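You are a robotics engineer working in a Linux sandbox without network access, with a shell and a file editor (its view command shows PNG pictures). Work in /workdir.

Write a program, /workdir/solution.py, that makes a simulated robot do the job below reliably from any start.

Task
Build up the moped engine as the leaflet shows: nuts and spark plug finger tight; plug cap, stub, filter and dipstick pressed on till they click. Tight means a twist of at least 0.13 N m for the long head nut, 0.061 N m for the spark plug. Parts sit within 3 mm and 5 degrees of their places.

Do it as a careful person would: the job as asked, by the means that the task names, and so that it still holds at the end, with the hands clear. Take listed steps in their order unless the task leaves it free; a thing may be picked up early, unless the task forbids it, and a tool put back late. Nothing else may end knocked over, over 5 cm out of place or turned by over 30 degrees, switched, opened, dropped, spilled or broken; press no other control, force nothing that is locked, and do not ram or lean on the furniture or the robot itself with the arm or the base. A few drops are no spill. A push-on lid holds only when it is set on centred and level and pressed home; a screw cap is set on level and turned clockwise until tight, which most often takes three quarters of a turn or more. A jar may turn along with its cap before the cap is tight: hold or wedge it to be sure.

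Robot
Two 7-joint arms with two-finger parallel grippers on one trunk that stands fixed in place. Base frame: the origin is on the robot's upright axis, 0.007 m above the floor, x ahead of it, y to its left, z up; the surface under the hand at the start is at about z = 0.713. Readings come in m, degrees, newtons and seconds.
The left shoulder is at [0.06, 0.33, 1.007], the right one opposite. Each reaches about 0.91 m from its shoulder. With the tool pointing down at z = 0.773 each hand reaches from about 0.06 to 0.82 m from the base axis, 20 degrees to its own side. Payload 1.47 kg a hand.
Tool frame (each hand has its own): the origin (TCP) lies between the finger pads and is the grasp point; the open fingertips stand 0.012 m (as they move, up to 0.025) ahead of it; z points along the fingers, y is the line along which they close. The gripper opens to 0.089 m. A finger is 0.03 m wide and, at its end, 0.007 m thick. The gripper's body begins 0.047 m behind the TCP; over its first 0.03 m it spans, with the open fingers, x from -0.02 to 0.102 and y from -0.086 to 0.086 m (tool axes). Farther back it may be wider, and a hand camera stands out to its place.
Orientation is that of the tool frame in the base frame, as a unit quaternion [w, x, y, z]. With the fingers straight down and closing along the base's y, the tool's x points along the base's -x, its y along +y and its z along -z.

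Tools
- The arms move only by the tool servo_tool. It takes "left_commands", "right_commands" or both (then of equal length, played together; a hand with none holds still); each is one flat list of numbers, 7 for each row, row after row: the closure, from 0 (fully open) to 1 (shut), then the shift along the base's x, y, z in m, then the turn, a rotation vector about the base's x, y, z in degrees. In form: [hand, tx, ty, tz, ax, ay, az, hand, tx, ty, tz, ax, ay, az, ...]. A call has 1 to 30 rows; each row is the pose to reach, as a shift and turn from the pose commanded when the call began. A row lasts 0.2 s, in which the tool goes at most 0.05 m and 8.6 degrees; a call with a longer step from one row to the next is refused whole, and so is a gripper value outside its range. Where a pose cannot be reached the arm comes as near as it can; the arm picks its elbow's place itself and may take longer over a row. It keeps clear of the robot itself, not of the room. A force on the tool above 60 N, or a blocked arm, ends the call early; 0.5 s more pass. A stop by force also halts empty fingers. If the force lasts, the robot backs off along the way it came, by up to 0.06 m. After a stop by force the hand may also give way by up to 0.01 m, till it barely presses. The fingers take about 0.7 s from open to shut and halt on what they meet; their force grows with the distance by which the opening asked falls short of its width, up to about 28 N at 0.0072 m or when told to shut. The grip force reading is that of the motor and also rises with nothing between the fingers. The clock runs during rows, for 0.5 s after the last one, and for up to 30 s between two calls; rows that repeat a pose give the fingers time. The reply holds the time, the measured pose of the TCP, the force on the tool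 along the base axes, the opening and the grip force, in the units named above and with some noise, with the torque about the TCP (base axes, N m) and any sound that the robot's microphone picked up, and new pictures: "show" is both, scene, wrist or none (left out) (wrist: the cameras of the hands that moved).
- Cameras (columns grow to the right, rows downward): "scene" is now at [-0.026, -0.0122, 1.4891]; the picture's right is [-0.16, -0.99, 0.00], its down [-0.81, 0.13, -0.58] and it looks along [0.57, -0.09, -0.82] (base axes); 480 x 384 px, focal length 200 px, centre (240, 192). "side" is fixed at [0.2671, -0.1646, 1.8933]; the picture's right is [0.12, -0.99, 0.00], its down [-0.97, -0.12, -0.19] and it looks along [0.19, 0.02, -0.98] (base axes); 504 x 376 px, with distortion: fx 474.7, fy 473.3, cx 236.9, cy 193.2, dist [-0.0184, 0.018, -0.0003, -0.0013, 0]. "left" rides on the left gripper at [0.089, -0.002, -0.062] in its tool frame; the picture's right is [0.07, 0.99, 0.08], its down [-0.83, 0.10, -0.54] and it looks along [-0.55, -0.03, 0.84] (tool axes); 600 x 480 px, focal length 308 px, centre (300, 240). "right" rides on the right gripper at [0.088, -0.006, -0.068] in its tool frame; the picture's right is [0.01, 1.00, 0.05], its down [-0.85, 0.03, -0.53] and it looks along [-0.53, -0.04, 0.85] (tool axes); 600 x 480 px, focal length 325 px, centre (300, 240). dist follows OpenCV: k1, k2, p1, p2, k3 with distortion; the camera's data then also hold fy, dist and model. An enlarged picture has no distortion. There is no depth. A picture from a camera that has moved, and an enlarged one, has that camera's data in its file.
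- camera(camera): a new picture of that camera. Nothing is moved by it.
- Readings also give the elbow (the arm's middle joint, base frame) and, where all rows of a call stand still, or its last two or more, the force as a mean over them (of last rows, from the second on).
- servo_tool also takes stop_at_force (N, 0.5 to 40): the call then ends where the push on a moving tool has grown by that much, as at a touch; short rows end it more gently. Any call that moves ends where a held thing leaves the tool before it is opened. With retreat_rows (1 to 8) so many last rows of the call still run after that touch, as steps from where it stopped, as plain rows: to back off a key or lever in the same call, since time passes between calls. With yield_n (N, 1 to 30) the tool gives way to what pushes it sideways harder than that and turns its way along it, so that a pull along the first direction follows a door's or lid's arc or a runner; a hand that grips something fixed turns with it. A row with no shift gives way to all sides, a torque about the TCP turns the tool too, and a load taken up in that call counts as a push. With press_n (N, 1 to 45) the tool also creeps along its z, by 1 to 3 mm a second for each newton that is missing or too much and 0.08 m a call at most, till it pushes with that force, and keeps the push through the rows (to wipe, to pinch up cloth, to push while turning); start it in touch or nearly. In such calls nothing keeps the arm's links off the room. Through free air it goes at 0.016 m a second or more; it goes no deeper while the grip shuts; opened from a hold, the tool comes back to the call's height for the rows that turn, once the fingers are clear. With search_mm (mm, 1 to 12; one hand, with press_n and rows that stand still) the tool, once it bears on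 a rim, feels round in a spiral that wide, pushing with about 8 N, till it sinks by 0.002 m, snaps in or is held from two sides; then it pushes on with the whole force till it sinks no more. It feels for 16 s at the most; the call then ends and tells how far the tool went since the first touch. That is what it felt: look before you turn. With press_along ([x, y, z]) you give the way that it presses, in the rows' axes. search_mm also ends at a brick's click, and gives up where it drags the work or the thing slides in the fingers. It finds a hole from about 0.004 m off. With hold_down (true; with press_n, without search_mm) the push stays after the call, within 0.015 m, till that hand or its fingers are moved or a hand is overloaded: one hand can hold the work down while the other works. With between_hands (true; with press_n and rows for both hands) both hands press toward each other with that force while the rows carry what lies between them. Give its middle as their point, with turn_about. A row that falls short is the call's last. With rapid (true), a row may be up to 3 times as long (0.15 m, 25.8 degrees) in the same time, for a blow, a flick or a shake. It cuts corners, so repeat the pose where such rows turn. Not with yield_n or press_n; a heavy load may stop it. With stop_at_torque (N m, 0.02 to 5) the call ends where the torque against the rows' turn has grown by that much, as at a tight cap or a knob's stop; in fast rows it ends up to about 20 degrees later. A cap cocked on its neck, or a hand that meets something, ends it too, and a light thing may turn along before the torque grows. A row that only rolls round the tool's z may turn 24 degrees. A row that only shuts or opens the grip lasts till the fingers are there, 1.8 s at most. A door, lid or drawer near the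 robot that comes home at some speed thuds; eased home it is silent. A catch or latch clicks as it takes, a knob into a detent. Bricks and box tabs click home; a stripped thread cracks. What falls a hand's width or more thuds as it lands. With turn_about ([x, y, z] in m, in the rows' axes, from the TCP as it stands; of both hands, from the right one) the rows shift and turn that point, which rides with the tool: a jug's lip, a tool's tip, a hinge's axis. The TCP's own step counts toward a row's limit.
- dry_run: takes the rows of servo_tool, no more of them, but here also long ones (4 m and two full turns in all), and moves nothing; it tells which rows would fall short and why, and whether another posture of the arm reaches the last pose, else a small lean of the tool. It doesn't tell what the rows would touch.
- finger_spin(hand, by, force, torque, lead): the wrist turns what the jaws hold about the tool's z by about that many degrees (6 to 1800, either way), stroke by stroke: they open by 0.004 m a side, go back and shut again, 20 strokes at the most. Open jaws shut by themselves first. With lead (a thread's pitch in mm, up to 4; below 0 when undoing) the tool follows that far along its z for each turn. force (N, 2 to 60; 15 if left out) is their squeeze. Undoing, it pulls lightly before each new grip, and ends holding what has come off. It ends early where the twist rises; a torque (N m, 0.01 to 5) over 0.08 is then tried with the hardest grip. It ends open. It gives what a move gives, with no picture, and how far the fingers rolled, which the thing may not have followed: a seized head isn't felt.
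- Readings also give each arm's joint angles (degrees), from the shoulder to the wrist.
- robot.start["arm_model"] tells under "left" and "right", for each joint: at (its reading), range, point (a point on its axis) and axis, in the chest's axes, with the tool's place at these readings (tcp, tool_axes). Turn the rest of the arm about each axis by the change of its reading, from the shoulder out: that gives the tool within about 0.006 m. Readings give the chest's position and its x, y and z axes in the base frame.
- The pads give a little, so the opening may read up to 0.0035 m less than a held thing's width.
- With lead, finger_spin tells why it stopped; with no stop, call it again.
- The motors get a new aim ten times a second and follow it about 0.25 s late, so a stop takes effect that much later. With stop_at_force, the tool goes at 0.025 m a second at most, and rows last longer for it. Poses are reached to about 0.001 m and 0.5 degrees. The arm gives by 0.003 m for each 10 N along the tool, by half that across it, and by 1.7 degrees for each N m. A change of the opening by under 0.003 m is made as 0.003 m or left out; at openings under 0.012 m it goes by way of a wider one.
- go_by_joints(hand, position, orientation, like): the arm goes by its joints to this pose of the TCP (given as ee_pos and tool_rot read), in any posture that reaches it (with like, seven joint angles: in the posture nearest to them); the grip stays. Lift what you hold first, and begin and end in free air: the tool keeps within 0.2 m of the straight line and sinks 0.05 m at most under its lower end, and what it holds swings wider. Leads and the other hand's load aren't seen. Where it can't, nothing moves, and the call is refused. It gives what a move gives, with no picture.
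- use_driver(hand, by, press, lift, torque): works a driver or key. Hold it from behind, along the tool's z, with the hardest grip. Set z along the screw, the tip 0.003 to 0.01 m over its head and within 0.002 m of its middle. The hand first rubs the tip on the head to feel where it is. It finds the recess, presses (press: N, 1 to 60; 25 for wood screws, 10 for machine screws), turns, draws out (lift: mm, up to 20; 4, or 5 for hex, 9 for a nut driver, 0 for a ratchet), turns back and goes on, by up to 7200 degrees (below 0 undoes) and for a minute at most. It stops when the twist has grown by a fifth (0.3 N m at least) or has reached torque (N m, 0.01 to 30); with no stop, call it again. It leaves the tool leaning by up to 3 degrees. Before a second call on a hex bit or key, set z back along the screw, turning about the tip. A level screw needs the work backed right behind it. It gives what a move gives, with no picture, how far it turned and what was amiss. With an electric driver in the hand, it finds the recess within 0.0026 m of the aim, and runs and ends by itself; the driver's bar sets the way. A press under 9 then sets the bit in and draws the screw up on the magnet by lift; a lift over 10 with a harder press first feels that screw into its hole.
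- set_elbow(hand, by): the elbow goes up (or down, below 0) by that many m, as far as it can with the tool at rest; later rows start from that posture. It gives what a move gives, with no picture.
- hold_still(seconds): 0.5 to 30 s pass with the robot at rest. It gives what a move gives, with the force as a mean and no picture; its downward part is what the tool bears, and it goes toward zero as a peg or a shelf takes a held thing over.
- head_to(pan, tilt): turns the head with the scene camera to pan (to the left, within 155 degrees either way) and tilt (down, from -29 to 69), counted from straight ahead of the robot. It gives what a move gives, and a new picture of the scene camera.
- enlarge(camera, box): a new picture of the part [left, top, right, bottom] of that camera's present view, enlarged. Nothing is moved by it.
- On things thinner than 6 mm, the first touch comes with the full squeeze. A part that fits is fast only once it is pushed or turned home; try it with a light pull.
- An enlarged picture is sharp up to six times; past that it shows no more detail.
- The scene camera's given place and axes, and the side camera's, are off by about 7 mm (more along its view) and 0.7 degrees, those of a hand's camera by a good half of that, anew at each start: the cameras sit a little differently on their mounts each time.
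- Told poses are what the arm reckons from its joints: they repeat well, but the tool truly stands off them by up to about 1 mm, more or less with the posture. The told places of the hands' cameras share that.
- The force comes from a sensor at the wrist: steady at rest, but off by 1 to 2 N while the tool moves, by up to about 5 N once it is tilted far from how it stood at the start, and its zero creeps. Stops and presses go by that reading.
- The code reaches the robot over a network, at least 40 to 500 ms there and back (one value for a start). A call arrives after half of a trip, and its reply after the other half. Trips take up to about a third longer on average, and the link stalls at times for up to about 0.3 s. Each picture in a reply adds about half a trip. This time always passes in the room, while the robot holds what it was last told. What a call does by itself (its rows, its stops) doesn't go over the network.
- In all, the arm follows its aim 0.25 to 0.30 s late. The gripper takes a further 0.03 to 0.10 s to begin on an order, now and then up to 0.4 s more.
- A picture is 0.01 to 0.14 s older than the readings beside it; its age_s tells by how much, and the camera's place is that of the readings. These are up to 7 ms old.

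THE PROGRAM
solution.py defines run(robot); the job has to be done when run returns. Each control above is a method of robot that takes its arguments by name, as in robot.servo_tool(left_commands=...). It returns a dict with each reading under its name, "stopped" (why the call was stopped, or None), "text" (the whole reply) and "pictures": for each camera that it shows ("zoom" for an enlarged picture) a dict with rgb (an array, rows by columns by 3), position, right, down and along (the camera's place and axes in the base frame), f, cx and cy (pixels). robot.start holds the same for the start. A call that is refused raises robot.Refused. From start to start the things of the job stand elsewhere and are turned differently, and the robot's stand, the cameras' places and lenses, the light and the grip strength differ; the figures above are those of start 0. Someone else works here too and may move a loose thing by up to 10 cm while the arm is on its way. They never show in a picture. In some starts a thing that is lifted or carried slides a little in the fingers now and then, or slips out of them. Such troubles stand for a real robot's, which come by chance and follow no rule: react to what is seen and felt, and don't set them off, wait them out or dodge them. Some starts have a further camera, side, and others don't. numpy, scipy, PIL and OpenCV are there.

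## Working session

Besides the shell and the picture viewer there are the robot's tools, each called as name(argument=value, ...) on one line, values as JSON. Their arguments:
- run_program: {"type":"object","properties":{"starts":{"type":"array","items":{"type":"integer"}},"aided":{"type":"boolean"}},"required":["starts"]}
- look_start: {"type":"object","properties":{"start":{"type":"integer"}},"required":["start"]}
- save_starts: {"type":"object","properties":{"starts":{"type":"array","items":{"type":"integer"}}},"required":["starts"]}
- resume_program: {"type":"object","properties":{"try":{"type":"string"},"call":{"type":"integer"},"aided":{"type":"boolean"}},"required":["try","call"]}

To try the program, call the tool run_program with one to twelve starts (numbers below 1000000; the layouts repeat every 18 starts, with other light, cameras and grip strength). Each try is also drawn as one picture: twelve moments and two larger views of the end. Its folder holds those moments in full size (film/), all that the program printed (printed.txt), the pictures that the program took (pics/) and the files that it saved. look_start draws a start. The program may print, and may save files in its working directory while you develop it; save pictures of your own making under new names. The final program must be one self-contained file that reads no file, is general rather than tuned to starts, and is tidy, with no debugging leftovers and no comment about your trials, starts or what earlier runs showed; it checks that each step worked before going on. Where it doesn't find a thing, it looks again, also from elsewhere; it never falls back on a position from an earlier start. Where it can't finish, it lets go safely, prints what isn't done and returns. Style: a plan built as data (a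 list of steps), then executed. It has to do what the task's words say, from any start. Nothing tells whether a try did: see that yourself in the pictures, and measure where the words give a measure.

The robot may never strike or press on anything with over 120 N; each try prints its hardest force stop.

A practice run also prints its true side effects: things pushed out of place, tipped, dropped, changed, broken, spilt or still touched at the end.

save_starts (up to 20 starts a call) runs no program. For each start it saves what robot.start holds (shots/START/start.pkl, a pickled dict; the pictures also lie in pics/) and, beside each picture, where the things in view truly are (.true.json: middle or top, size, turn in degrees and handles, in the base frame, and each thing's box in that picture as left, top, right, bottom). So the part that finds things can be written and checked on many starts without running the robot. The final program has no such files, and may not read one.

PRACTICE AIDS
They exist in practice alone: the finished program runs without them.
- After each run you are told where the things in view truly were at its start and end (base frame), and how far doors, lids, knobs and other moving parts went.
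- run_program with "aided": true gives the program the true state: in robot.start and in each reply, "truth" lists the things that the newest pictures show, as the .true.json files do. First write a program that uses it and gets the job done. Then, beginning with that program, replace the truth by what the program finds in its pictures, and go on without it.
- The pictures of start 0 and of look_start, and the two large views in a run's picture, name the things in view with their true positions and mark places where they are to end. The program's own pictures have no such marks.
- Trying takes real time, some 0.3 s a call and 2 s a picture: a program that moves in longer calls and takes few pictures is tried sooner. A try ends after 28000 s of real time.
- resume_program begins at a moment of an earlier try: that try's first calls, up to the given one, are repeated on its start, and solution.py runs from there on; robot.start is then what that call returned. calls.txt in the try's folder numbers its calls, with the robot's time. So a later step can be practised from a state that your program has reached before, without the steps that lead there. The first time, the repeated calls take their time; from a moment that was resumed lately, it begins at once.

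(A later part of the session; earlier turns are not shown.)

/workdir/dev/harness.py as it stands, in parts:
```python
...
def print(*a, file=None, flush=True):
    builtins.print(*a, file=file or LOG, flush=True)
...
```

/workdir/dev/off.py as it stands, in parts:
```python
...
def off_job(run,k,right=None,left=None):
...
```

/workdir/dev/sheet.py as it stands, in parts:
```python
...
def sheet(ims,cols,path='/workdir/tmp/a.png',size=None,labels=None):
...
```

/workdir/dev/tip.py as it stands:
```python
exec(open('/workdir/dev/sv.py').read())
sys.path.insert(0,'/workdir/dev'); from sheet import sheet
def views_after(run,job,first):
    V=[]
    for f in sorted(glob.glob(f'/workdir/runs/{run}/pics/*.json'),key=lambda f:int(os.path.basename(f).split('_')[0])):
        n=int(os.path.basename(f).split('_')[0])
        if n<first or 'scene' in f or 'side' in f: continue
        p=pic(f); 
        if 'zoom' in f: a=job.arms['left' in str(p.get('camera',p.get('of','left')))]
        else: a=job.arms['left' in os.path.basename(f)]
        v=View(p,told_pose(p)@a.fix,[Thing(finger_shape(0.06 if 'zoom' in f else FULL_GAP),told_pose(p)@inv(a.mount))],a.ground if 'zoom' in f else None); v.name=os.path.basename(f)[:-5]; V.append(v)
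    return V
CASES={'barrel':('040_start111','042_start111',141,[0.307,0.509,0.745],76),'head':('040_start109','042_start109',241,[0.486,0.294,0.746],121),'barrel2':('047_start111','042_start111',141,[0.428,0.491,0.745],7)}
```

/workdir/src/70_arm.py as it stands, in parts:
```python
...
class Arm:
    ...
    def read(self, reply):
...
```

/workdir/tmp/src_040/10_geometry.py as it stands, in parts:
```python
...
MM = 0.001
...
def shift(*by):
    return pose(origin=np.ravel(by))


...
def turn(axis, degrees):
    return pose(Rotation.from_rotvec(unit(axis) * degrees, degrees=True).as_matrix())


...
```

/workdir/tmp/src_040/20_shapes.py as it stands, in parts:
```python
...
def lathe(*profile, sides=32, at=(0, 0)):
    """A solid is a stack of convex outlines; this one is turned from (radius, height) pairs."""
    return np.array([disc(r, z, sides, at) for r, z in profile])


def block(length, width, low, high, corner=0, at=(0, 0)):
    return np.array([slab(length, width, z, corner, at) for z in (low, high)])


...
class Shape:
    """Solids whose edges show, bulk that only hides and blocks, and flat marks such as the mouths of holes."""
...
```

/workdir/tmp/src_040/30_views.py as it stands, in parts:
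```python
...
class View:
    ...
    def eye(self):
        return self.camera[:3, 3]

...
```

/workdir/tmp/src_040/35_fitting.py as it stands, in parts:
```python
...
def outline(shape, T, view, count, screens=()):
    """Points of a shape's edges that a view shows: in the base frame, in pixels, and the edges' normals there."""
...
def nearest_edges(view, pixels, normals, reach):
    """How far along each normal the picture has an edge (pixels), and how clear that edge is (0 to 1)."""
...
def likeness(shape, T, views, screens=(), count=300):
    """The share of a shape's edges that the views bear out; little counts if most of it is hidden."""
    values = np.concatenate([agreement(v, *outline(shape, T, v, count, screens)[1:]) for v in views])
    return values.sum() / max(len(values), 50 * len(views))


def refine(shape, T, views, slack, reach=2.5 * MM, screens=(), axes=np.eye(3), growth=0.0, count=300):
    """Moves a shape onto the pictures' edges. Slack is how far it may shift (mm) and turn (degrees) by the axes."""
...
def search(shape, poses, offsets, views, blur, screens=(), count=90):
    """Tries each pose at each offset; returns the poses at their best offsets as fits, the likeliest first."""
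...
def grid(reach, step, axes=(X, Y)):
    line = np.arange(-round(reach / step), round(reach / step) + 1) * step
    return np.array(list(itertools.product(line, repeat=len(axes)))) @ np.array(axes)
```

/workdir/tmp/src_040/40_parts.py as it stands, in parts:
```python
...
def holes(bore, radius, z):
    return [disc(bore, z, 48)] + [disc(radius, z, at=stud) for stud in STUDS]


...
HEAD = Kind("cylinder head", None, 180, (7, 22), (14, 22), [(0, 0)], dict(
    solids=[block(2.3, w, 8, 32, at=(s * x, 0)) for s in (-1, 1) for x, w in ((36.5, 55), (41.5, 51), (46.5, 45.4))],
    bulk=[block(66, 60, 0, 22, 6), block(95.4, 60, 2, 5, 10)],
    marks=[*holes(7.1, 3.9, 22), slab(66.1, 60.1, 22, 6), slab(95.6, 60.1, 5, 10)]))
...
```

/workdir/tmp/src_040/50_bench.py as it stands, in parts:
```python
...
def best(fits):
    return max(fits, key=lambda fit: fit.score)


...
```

View /workdir/tmp/a.png

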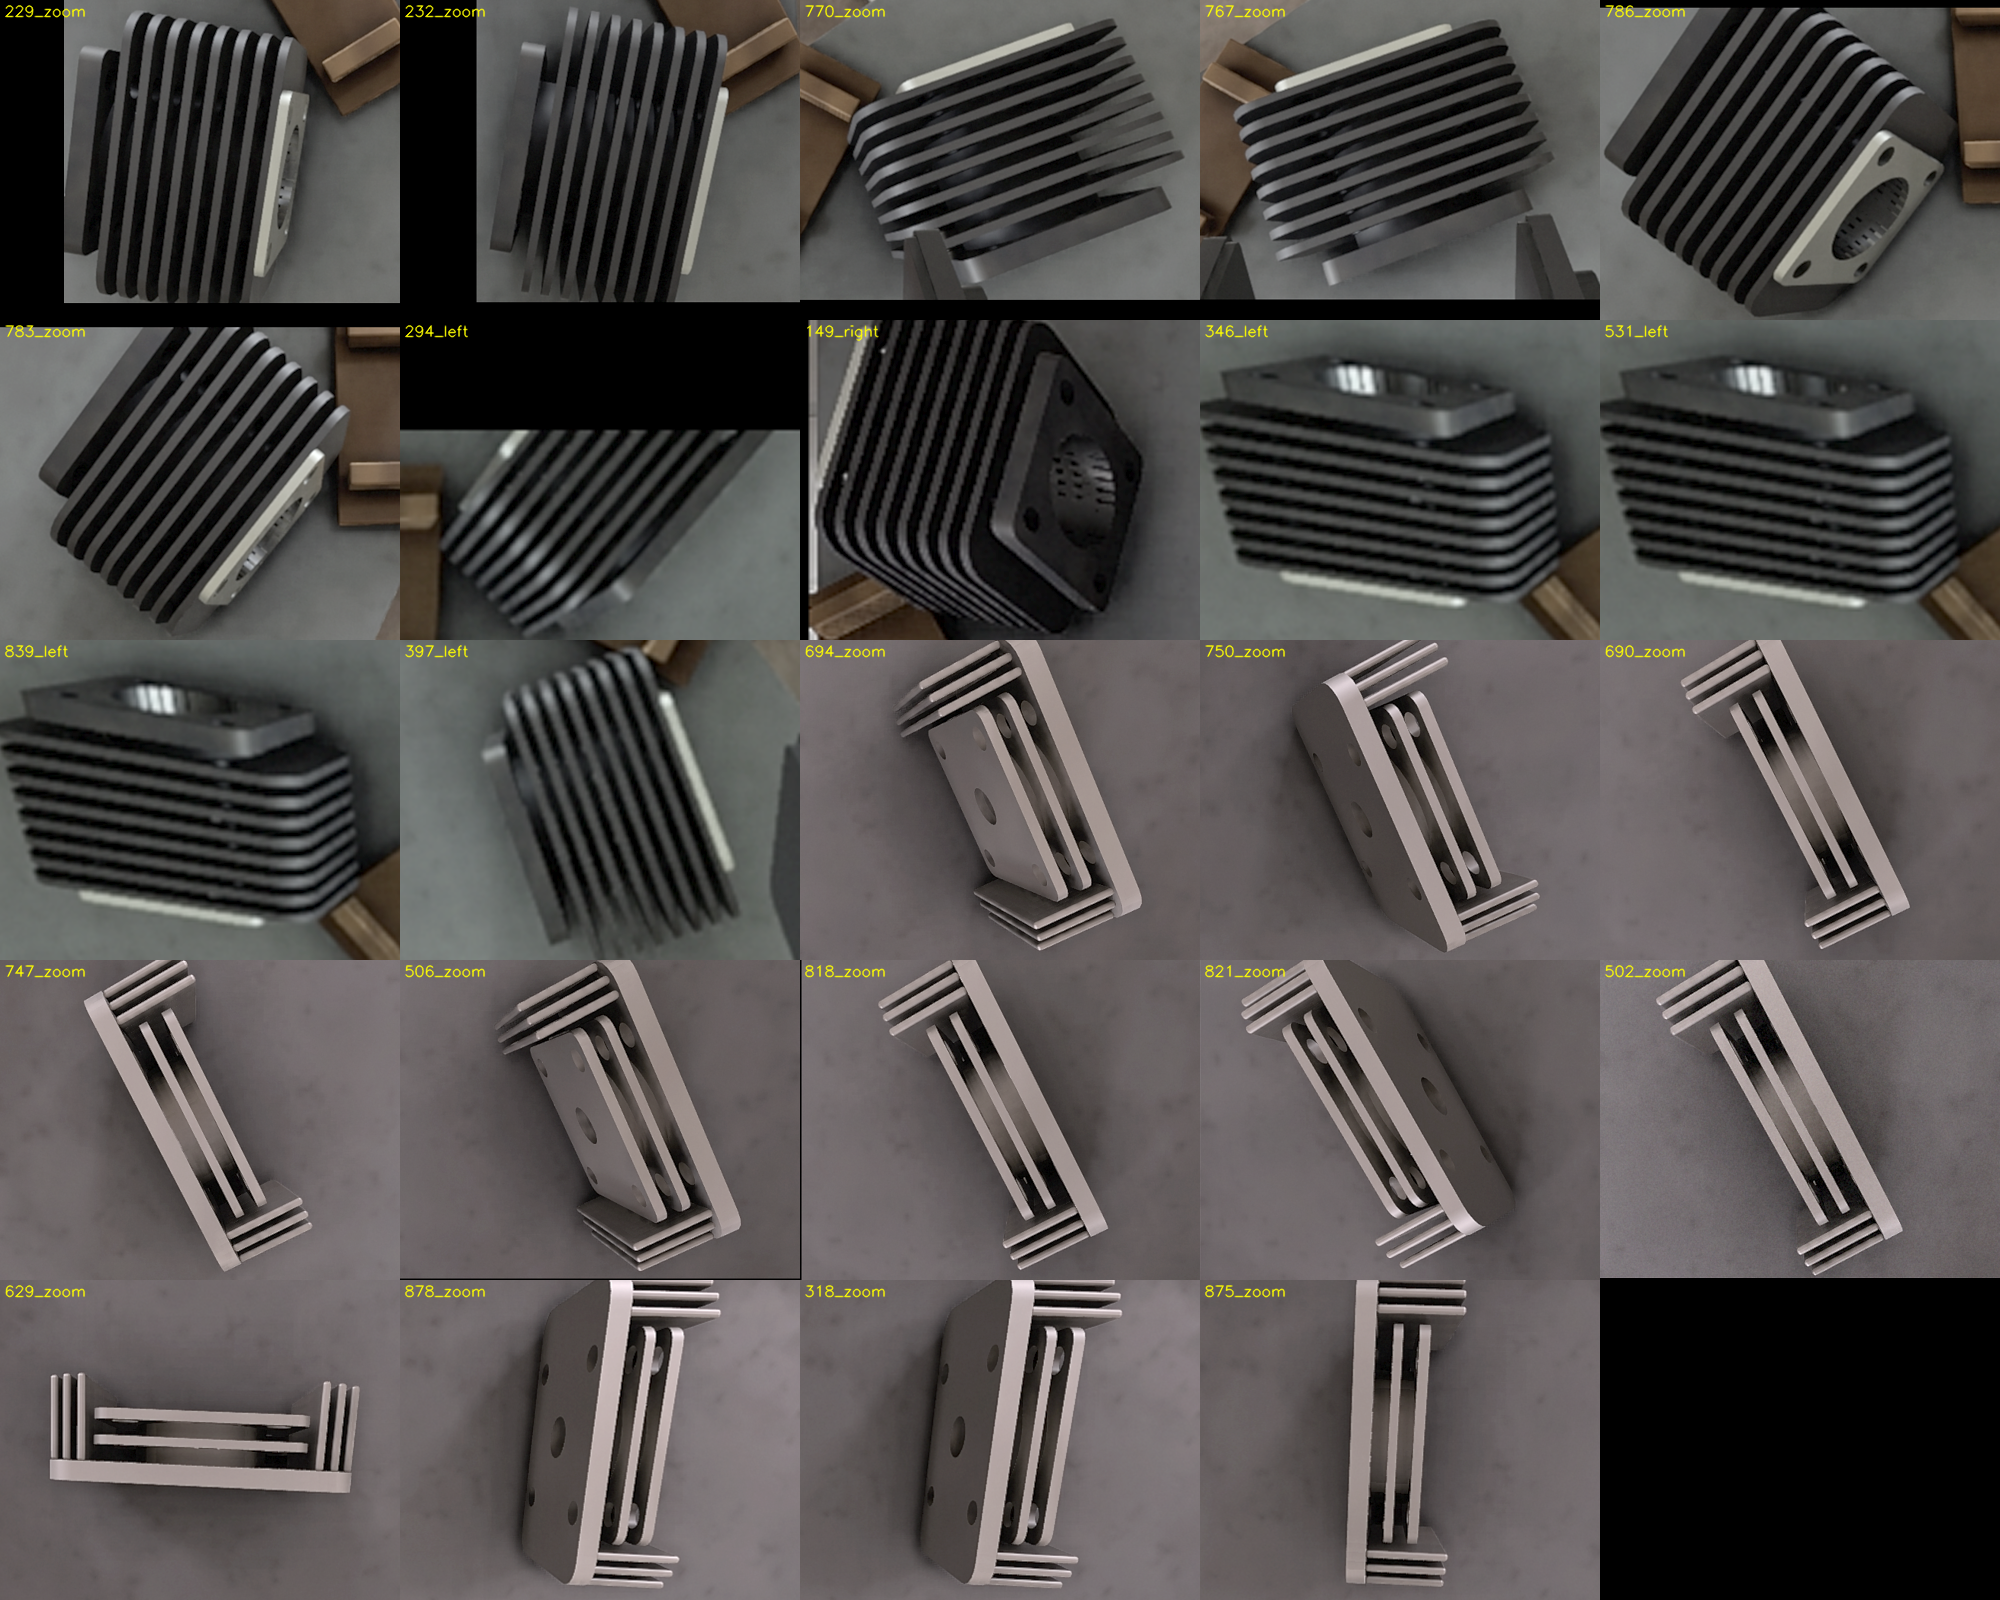

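```bash
cd /workdir && cat > tmp/t.py <<'E'
exec(open('/workdir/dev/tip.py').read())
from scipy.optimize import minimize
def barrel(p): return dict(solids=[block(p[0],60,0,p[1],5.4),*(block(p[5]+(96-p[5])*k/7,60,p[2]+p[3]*k,p[2]+p[3]*k+p[4],11.6) for k in range(8)),block(62,60,p[6],66,5.4)],bulk=[lathe((24,6),(24,63))],marks=[*holes(19.6,3.9,66),*(m[::-1] for m in holes(p[7],3.9,0))])
def head(p): return dict(solids=[block(95.6,60,0,p[0],10),block(66,60,p[1],p[2],6),block(66,60,p[3],22,6),*HEAD.drawing['solids']],bulk=[lathe((20,6),(20,19))],marks=[*holes(7.1,3.9,22),*(m[::-1] for m in holes(p[4],3.9,0))])
I=[]
for name,draw,p,names in (('barrel',barrel,[68,6,13.4,6.7,2.6,96,63,19.6],['229','232','770','767','786','783']),('head',head,[6,11,14,19,7.1],['694','750','506','821','629','878'])):
    run,st,first,c,yaw=CASES[name]; job=off_job(st,0); V=[v for v in views_after(run,job,first) if v.name[:3] in names]; c=np.array(c); size=job.bench.size; p=np.array(p,float)
    S=Shape(**draw(p),size=size)
    poses=[shift(c)@turn(Z,yaw+a)@turn(X,90)@shift(-S.middle) for a in (0,180)]
    fits=[refine(S,f.pose,V,(2,2,2,2,2,2),1*MM,count=900) for f in search(S,poses,grid(3*MM,.5*MM),V,.5*MM,count=600)]; print(name,[f.score for f in fits]); T=best(fits).pose
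    Ts=[refine(S,T,[v],(.5,.5,.2,.3,.3,.3),1*MM,count=900).pose for v in V]
    def cost(p):
        S=Shape(**draw(p),size=size); tot=[]
        for v,T in zip(V,Ts):
            _,px,n=outline(S,T,v,1500); m,cl=nearest_edges(v,px,n,3); tot.append(cl*np.exp(-m**2/2))
        return -np.concatenate(tot).mean()
    for rnd,ds in enumerate((np.arange(-2,2.1,.5),np.arange(-.6,.61,.2))):
        for i in range(len(p)):
            s=.15 if name=='barrel' and i==3 else 1
            p=min((p+np.eye(len(p))[i]*d*s for d in ds),key=cost)
        S=Shape(**draw(p),size=size); Ts=[refine(S,T,[v],(.5,.5,.2,.3,.3,.3),1*MM,count=900).pose for v,T in zip(V,Ts)]
        print(p.round(2),cost(p),[round(likeness(S,T,[v]),2) for v,T in zip(V,Ts)])
    for v,T in zip(V,Ts):
        im=(255*(v.rgb/255)**.7).astype('u1')
        for u,w in outline(S,T,v,2500)[1]: im[int(w),int(u)]=(0,255,0)
        I.append(im)
sheet(I[0:6:2]+I[6::2],3,size=(600,480))
E
export OMP_NUM_THREADS=1; time python tmp/t.py
```

```text
barrel [np.float64(0.7480927908042857), np.float64(0.6170195727526357)]
[67.5  8.  13.4  6.7  2.6 95.5 63.  17.6] -0.7999881478125574 [np.float64(0.8), np.float64(0.86), np.float64(0.9), np.float64(0.89), np.float64(0.81), np.float64(0.81)]
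[67.3  8.  13.4  6.7  2.6 94.9 63.  17. ] -0.8244134686488227 [np.float64(0.81), np.float64(0.86), np.float64(0.9), np.float64(0.89), np.float64(0.81), np.float64(0.82)]
head [np.float64(0.5478316915053747), np.float64(0.3196141764283153)]
[ 6.  11.5 14.  19.   7.1] -0.6461066562246652 [np.float64(0.45), np.float64(0.61), np.float64(0.45), np.float64(0.74), np.float64(0.71), np.float64(0.82)]
[ 6.  11.5 14.  19.   7.1] -0.6516422866897198 [np.float64(0.46), np.float64(0.59), np.float64(0.45), np.float64(0.75), np.float64(0.71), np.float64(0.82)]
real	0m13.644s
user	0m13.492s
sys	0m0.140s
```

View /workdir/tmp/a.png

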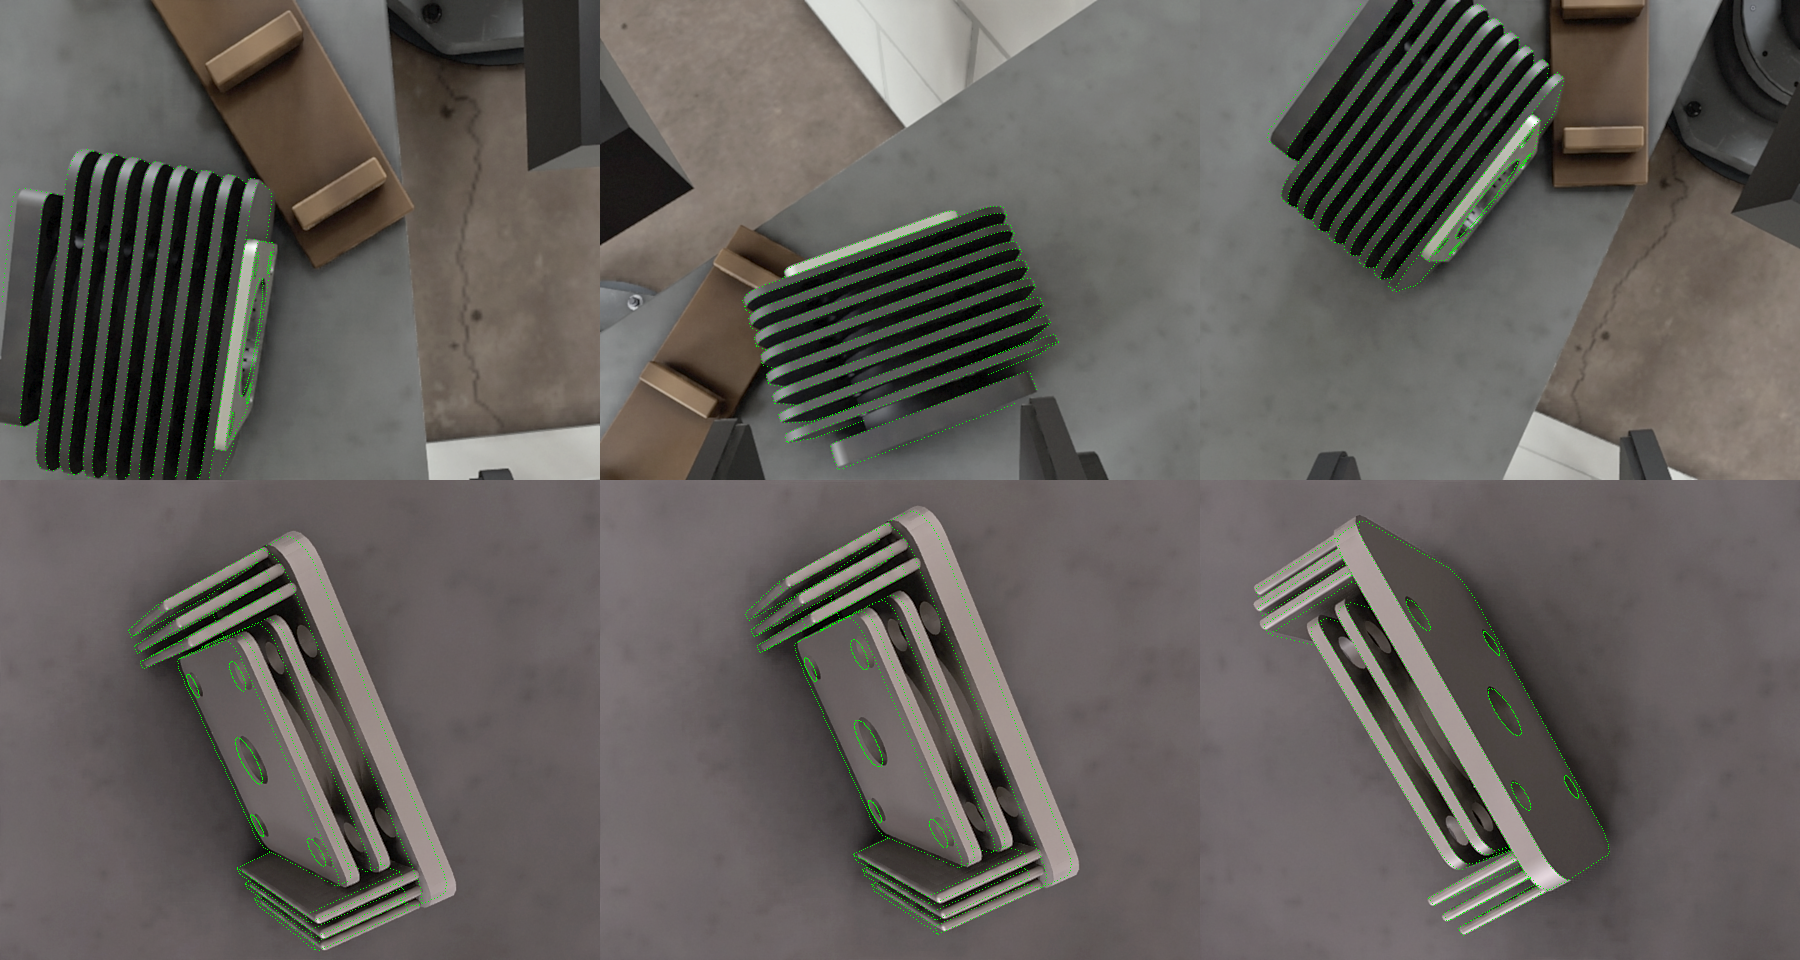

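```bash
cd /workdir && wc -l src/*.py && cat src/10_geometry.py src/20_shapes.py
```

```text
    72 src/10_geometry.py
   117 src/20_shapes.py
   169 src/30_views.py
    96 src/35_fitting.py
   122 src/40_parts.py
   304 src/50_bench.py
   137 src/60_body.py
   300 src/70_arm.py
    42 src/80_plan.py
   596 src/90_job.py
  1955 total
import itertools
import re
from collections import namedtuple
from contextlib import suppress
from functools import cached_property, lru_cache

import cv2
import numpy as np
from numpy.linalg import inv, norm
from scipy import ndimage
from scipy.optimize import least_squares
from scipy.sparse.csgraph import dijkstra
from scipy.spatial.transform import Rotation

MM = 0.001
X, Y, Z = np.eye(3)


class Trouble(Exception):
    """An action did not work out; the step that it belongs to may be tried again."""


# ---------------------------------------------------------------- poses (4 x 4 matrices)

def unit(v):
    v = np.asarray(v, float)
    return v / np.maximum(norm(v, axis=-1, keepdims=True), 1e-12)


def pose(axes=np.eye(3), origin=(0, 0, 0)):
    T = np.eye(4)
    T[:3, :3], T[:3, 3] = axes, origin
    return T


def shift(*by):
    return pose(origin=np.ravel(by))


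def raised(T, by):
    return shift(by * Z) @ T


def turn(axis, degrees):
    return pose(Rotation.from_rotvec(unit(axis) * degrees, degrees=True).as_matrix())


def about(point, T):
    """The motion T, taken about a point instead of the origin."""
    return shift(point) @ T @ shift(-np.asarray(point))


def apply(T, points):
    return np.asarray(points) @ T[:3, :3].T + T[:3, 3]


def turn_between(A, B):
    """Rotation vector (degrees, base axes) that takes pose A's axes to pose B's."""
    return Rotation.from_matrix(B[..., :3, :3] @ np.swapaxes(A[..., :3, :3], -1, -2)).as_rotvec(degrees=True)


def angle(a, b):
    return np.degrees(np.arccos(np.clip(np.sum(unit(a) * unit(b), axis=-1), -1, 1)))


def heading(v):
    return np.degrees(np.arctan2(v[1], v[0]))


DOWN = turn(Y, 180)


# ---------------------------------------------------------------- shapes

def disc(radius, z, sides=32, at=(0, 0)):
    a = (np.arange(sides) + 0.5) * 2 * np.pi / sides
    return np.c_[at[0] + radius * np.cos(a), at[1] + radius * np.sin(a), np.full(sides, z)]


def slab(length, width, z, corner=0, at=(0, 0)):
    """Outline of a rectangle with rounded corners."""
    ring = disc(1, z, 20 if corner else 4)
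    ring[:, :2] = at + corner * ring[:, :2] + np.sign(ring[:, :2]) * (length / 2 - corner, width / 2 - corner)
    return ring


def lathe(*profile, sides=32, at=(0, 0)):
    """A solid is a stack of convex outlines; this one is turned from (radius, height) pairs."""
    return np.array([disc(r, z, sides, at) for r, z in profile])


def block(length, width, low, high, corner=0, at=(0, 0)):
    return np.array([slab(length, width, z, corner, at) for z in (low, high)])


def beyond_corner(a, b):
    return np.hypot(np.maximum(a, 0), np.maximum(b, 0)) + np.minimum(np.maximum(a, b), 0)


class Shape:
    """Solids whose edges show, bulk that only hides and blocks, and flat marks such as the mouths of holes."""

    def __init__(self, solids=(), bulk=(), marks=(), size=1.0):
        solids, bulk, marks = ([size * s for s in group] for group in (solids, bulk, marks))
        edges = [e for s in solids for e in self.solid_edges(s)] + [self.mark_edges(m) for m in marks]
        edges = np.concatenate([np.stack(e, -2).reshape(-1, 4, 3) for e in edges] + [np.zeros((0, 4, 3))])
        self.tail, self.head, self.one_side, self.other_side = edges.transpose(1, 0, 2)
        bend = angle(self.one_side, self.other_side)
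        self.is_mark = np.arange(len(edges)) >= len(edges) - sum(map(len, marks))
        self.is_crease = (bend > 38) | self.is_mark
        self.pieces = [s[i:i + 2] for s in solids + bulk for i in range(len(s) - 1)
                       if norm(s[i].mean(0) - s[i + 1].mean(0)) > 1e-5]
        self.corners = np.concatenate([p.reshape(-1, 3) for p in self.pieces])
        self.middle = (self.corners.min(0) + self.corners.max(0)) / 2
        self.radius = norm(self.corners - self.middle, axis=1).max()

    @staticmethod
    def faces(solid):
        """Outward normals of the bottom, of each band of sides, and of the top."""
        ahead = np.roll(solid, -1, 1) - solid
        up = np.broadcast_to(unit(np.cross(solid[0], ahead[0]).sum(0)), solid[:1].shape)
        return np.concatenate([-up, unit(np.cross(ahead[:-1], np.diff(solid, axis=0))), up])

    def solid_edges(self, solid):
        faces = self.faces(solid)
        return [(solid, np.roll(solid, -1, 1), faces[:-1], faces[1:]),
                (solid[:-1], solid[1:], np.roll(faces[1:-1], 1, 1), faces[1:-1])]

    def mark_edges(self, ring):
        up = self.faces(ring[None])[-1]
        return ring, np.roll(ring, -1, 0), up, up

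    @cached_property
    def planes(self):
        normals, offsets = [], []
        for piece in self.pieces:
            bottom, sides, top = self.faces(piece)
            normals.append(np.r_[bottom[:1], sides, top[:1]])
            offsets.append(np.sum(normals[-1] * np.r_[piece[0, :1], piece[0], piece[1, :1]], 1))
        return np.concatenate(normals), np.concatenate(offsets), np.cumsum([0] + [len(n) for n in normals[:-1]])

    @cached_property
    def boxes(self):
        """Each piece wrapped in a box with rounded corners: its centre, axes, half sizes and corner radius."""
        boxes = []
        for piece in self.pieces:
            across, up = unit(piece[0, 0] - piece[0, -1]), unit(piece[1].mean(0) - piece[0].mean(0))
            centre, axes = piece.mean((0, 1)), np.c_[np.cross(across, up), across, up]
            extent = abs((piece.reshape(-1, 3) - centre) @ axes)
            corner = (extent.max(0)[:2].sum() - extent[:, :2].sum(1).max()) / (2 - np.sqrt(2))
            boxes.append((centre, axes, extent.max(0), corner))
        return boxes

    def distance(self, points):
        least = np.full(len(points), np.inf)
        for centre, axes, half, corner in self.boxes:
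            x, y, z = (abs((points - centre) @ axes) - half).T
            least = np.minimum(least, beyond_corner(beyond_corner(x + corner, y + corner) - corner, z))
        return least

    def hides(self, points, eye, margin=-0.12 * MM):
        """Which of the points lie in or behind the shape, grown by the margin, as seen from the eye."""
        hidden = norm(np.cross(self.middle - eye, unit(points - eye)), axis=1) < self.radius + margin
        if not hidden.any():
            return hidden
        normals, offsets, firsts = self.planes
        outside = points[hidden] @ normals.T - offsets - margin
        rate = (eye - points[hidden]) @ normals.T
        crossing = -outside / np.where(abs(rate) < 1e-12, 1e-12, rate)
        enters = np.maximum.reduceat(np.where(rate < 0, crossing, 0), firsts, axis=1)
        leaves = np.minimum.reduceat(np.where(rate >= 0, crossing, 1), firsts, axis=1)
        hidden[hidden] = (np.maximum(enters, 0) < leaves).any(1)
        return hidden

    def contour(self, eye, count):
        """Evenly spread points on the edges that show from the eye: the points and their edges' directions."""
        sight = eye - self.tail
        one, other = np.sum(self.one_side * sight, 1) > 0, np.sum(self.other_side * sight, 1) > 0
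        span = self.head - self.tail
        length = norm(np.cross(span, unit(sight)), axis=1) * ((one != other) | (one & self.is_crease))
        length *= 1 + self.is_mark
        ends = np.cumsum(length + 1e-15)
        along = (np.arange(count) + 0.5) / count * ends[-1]
        edge = np.searchsorted(ends, along)
        points = self.head[edge] - span[edge] * ((ends[edge] - along) / (length[edge] + 1e-15))[:, None]
        seen = ~self.hides(points, eye)
        return points[seen], unit(span[edge[seen]])
```

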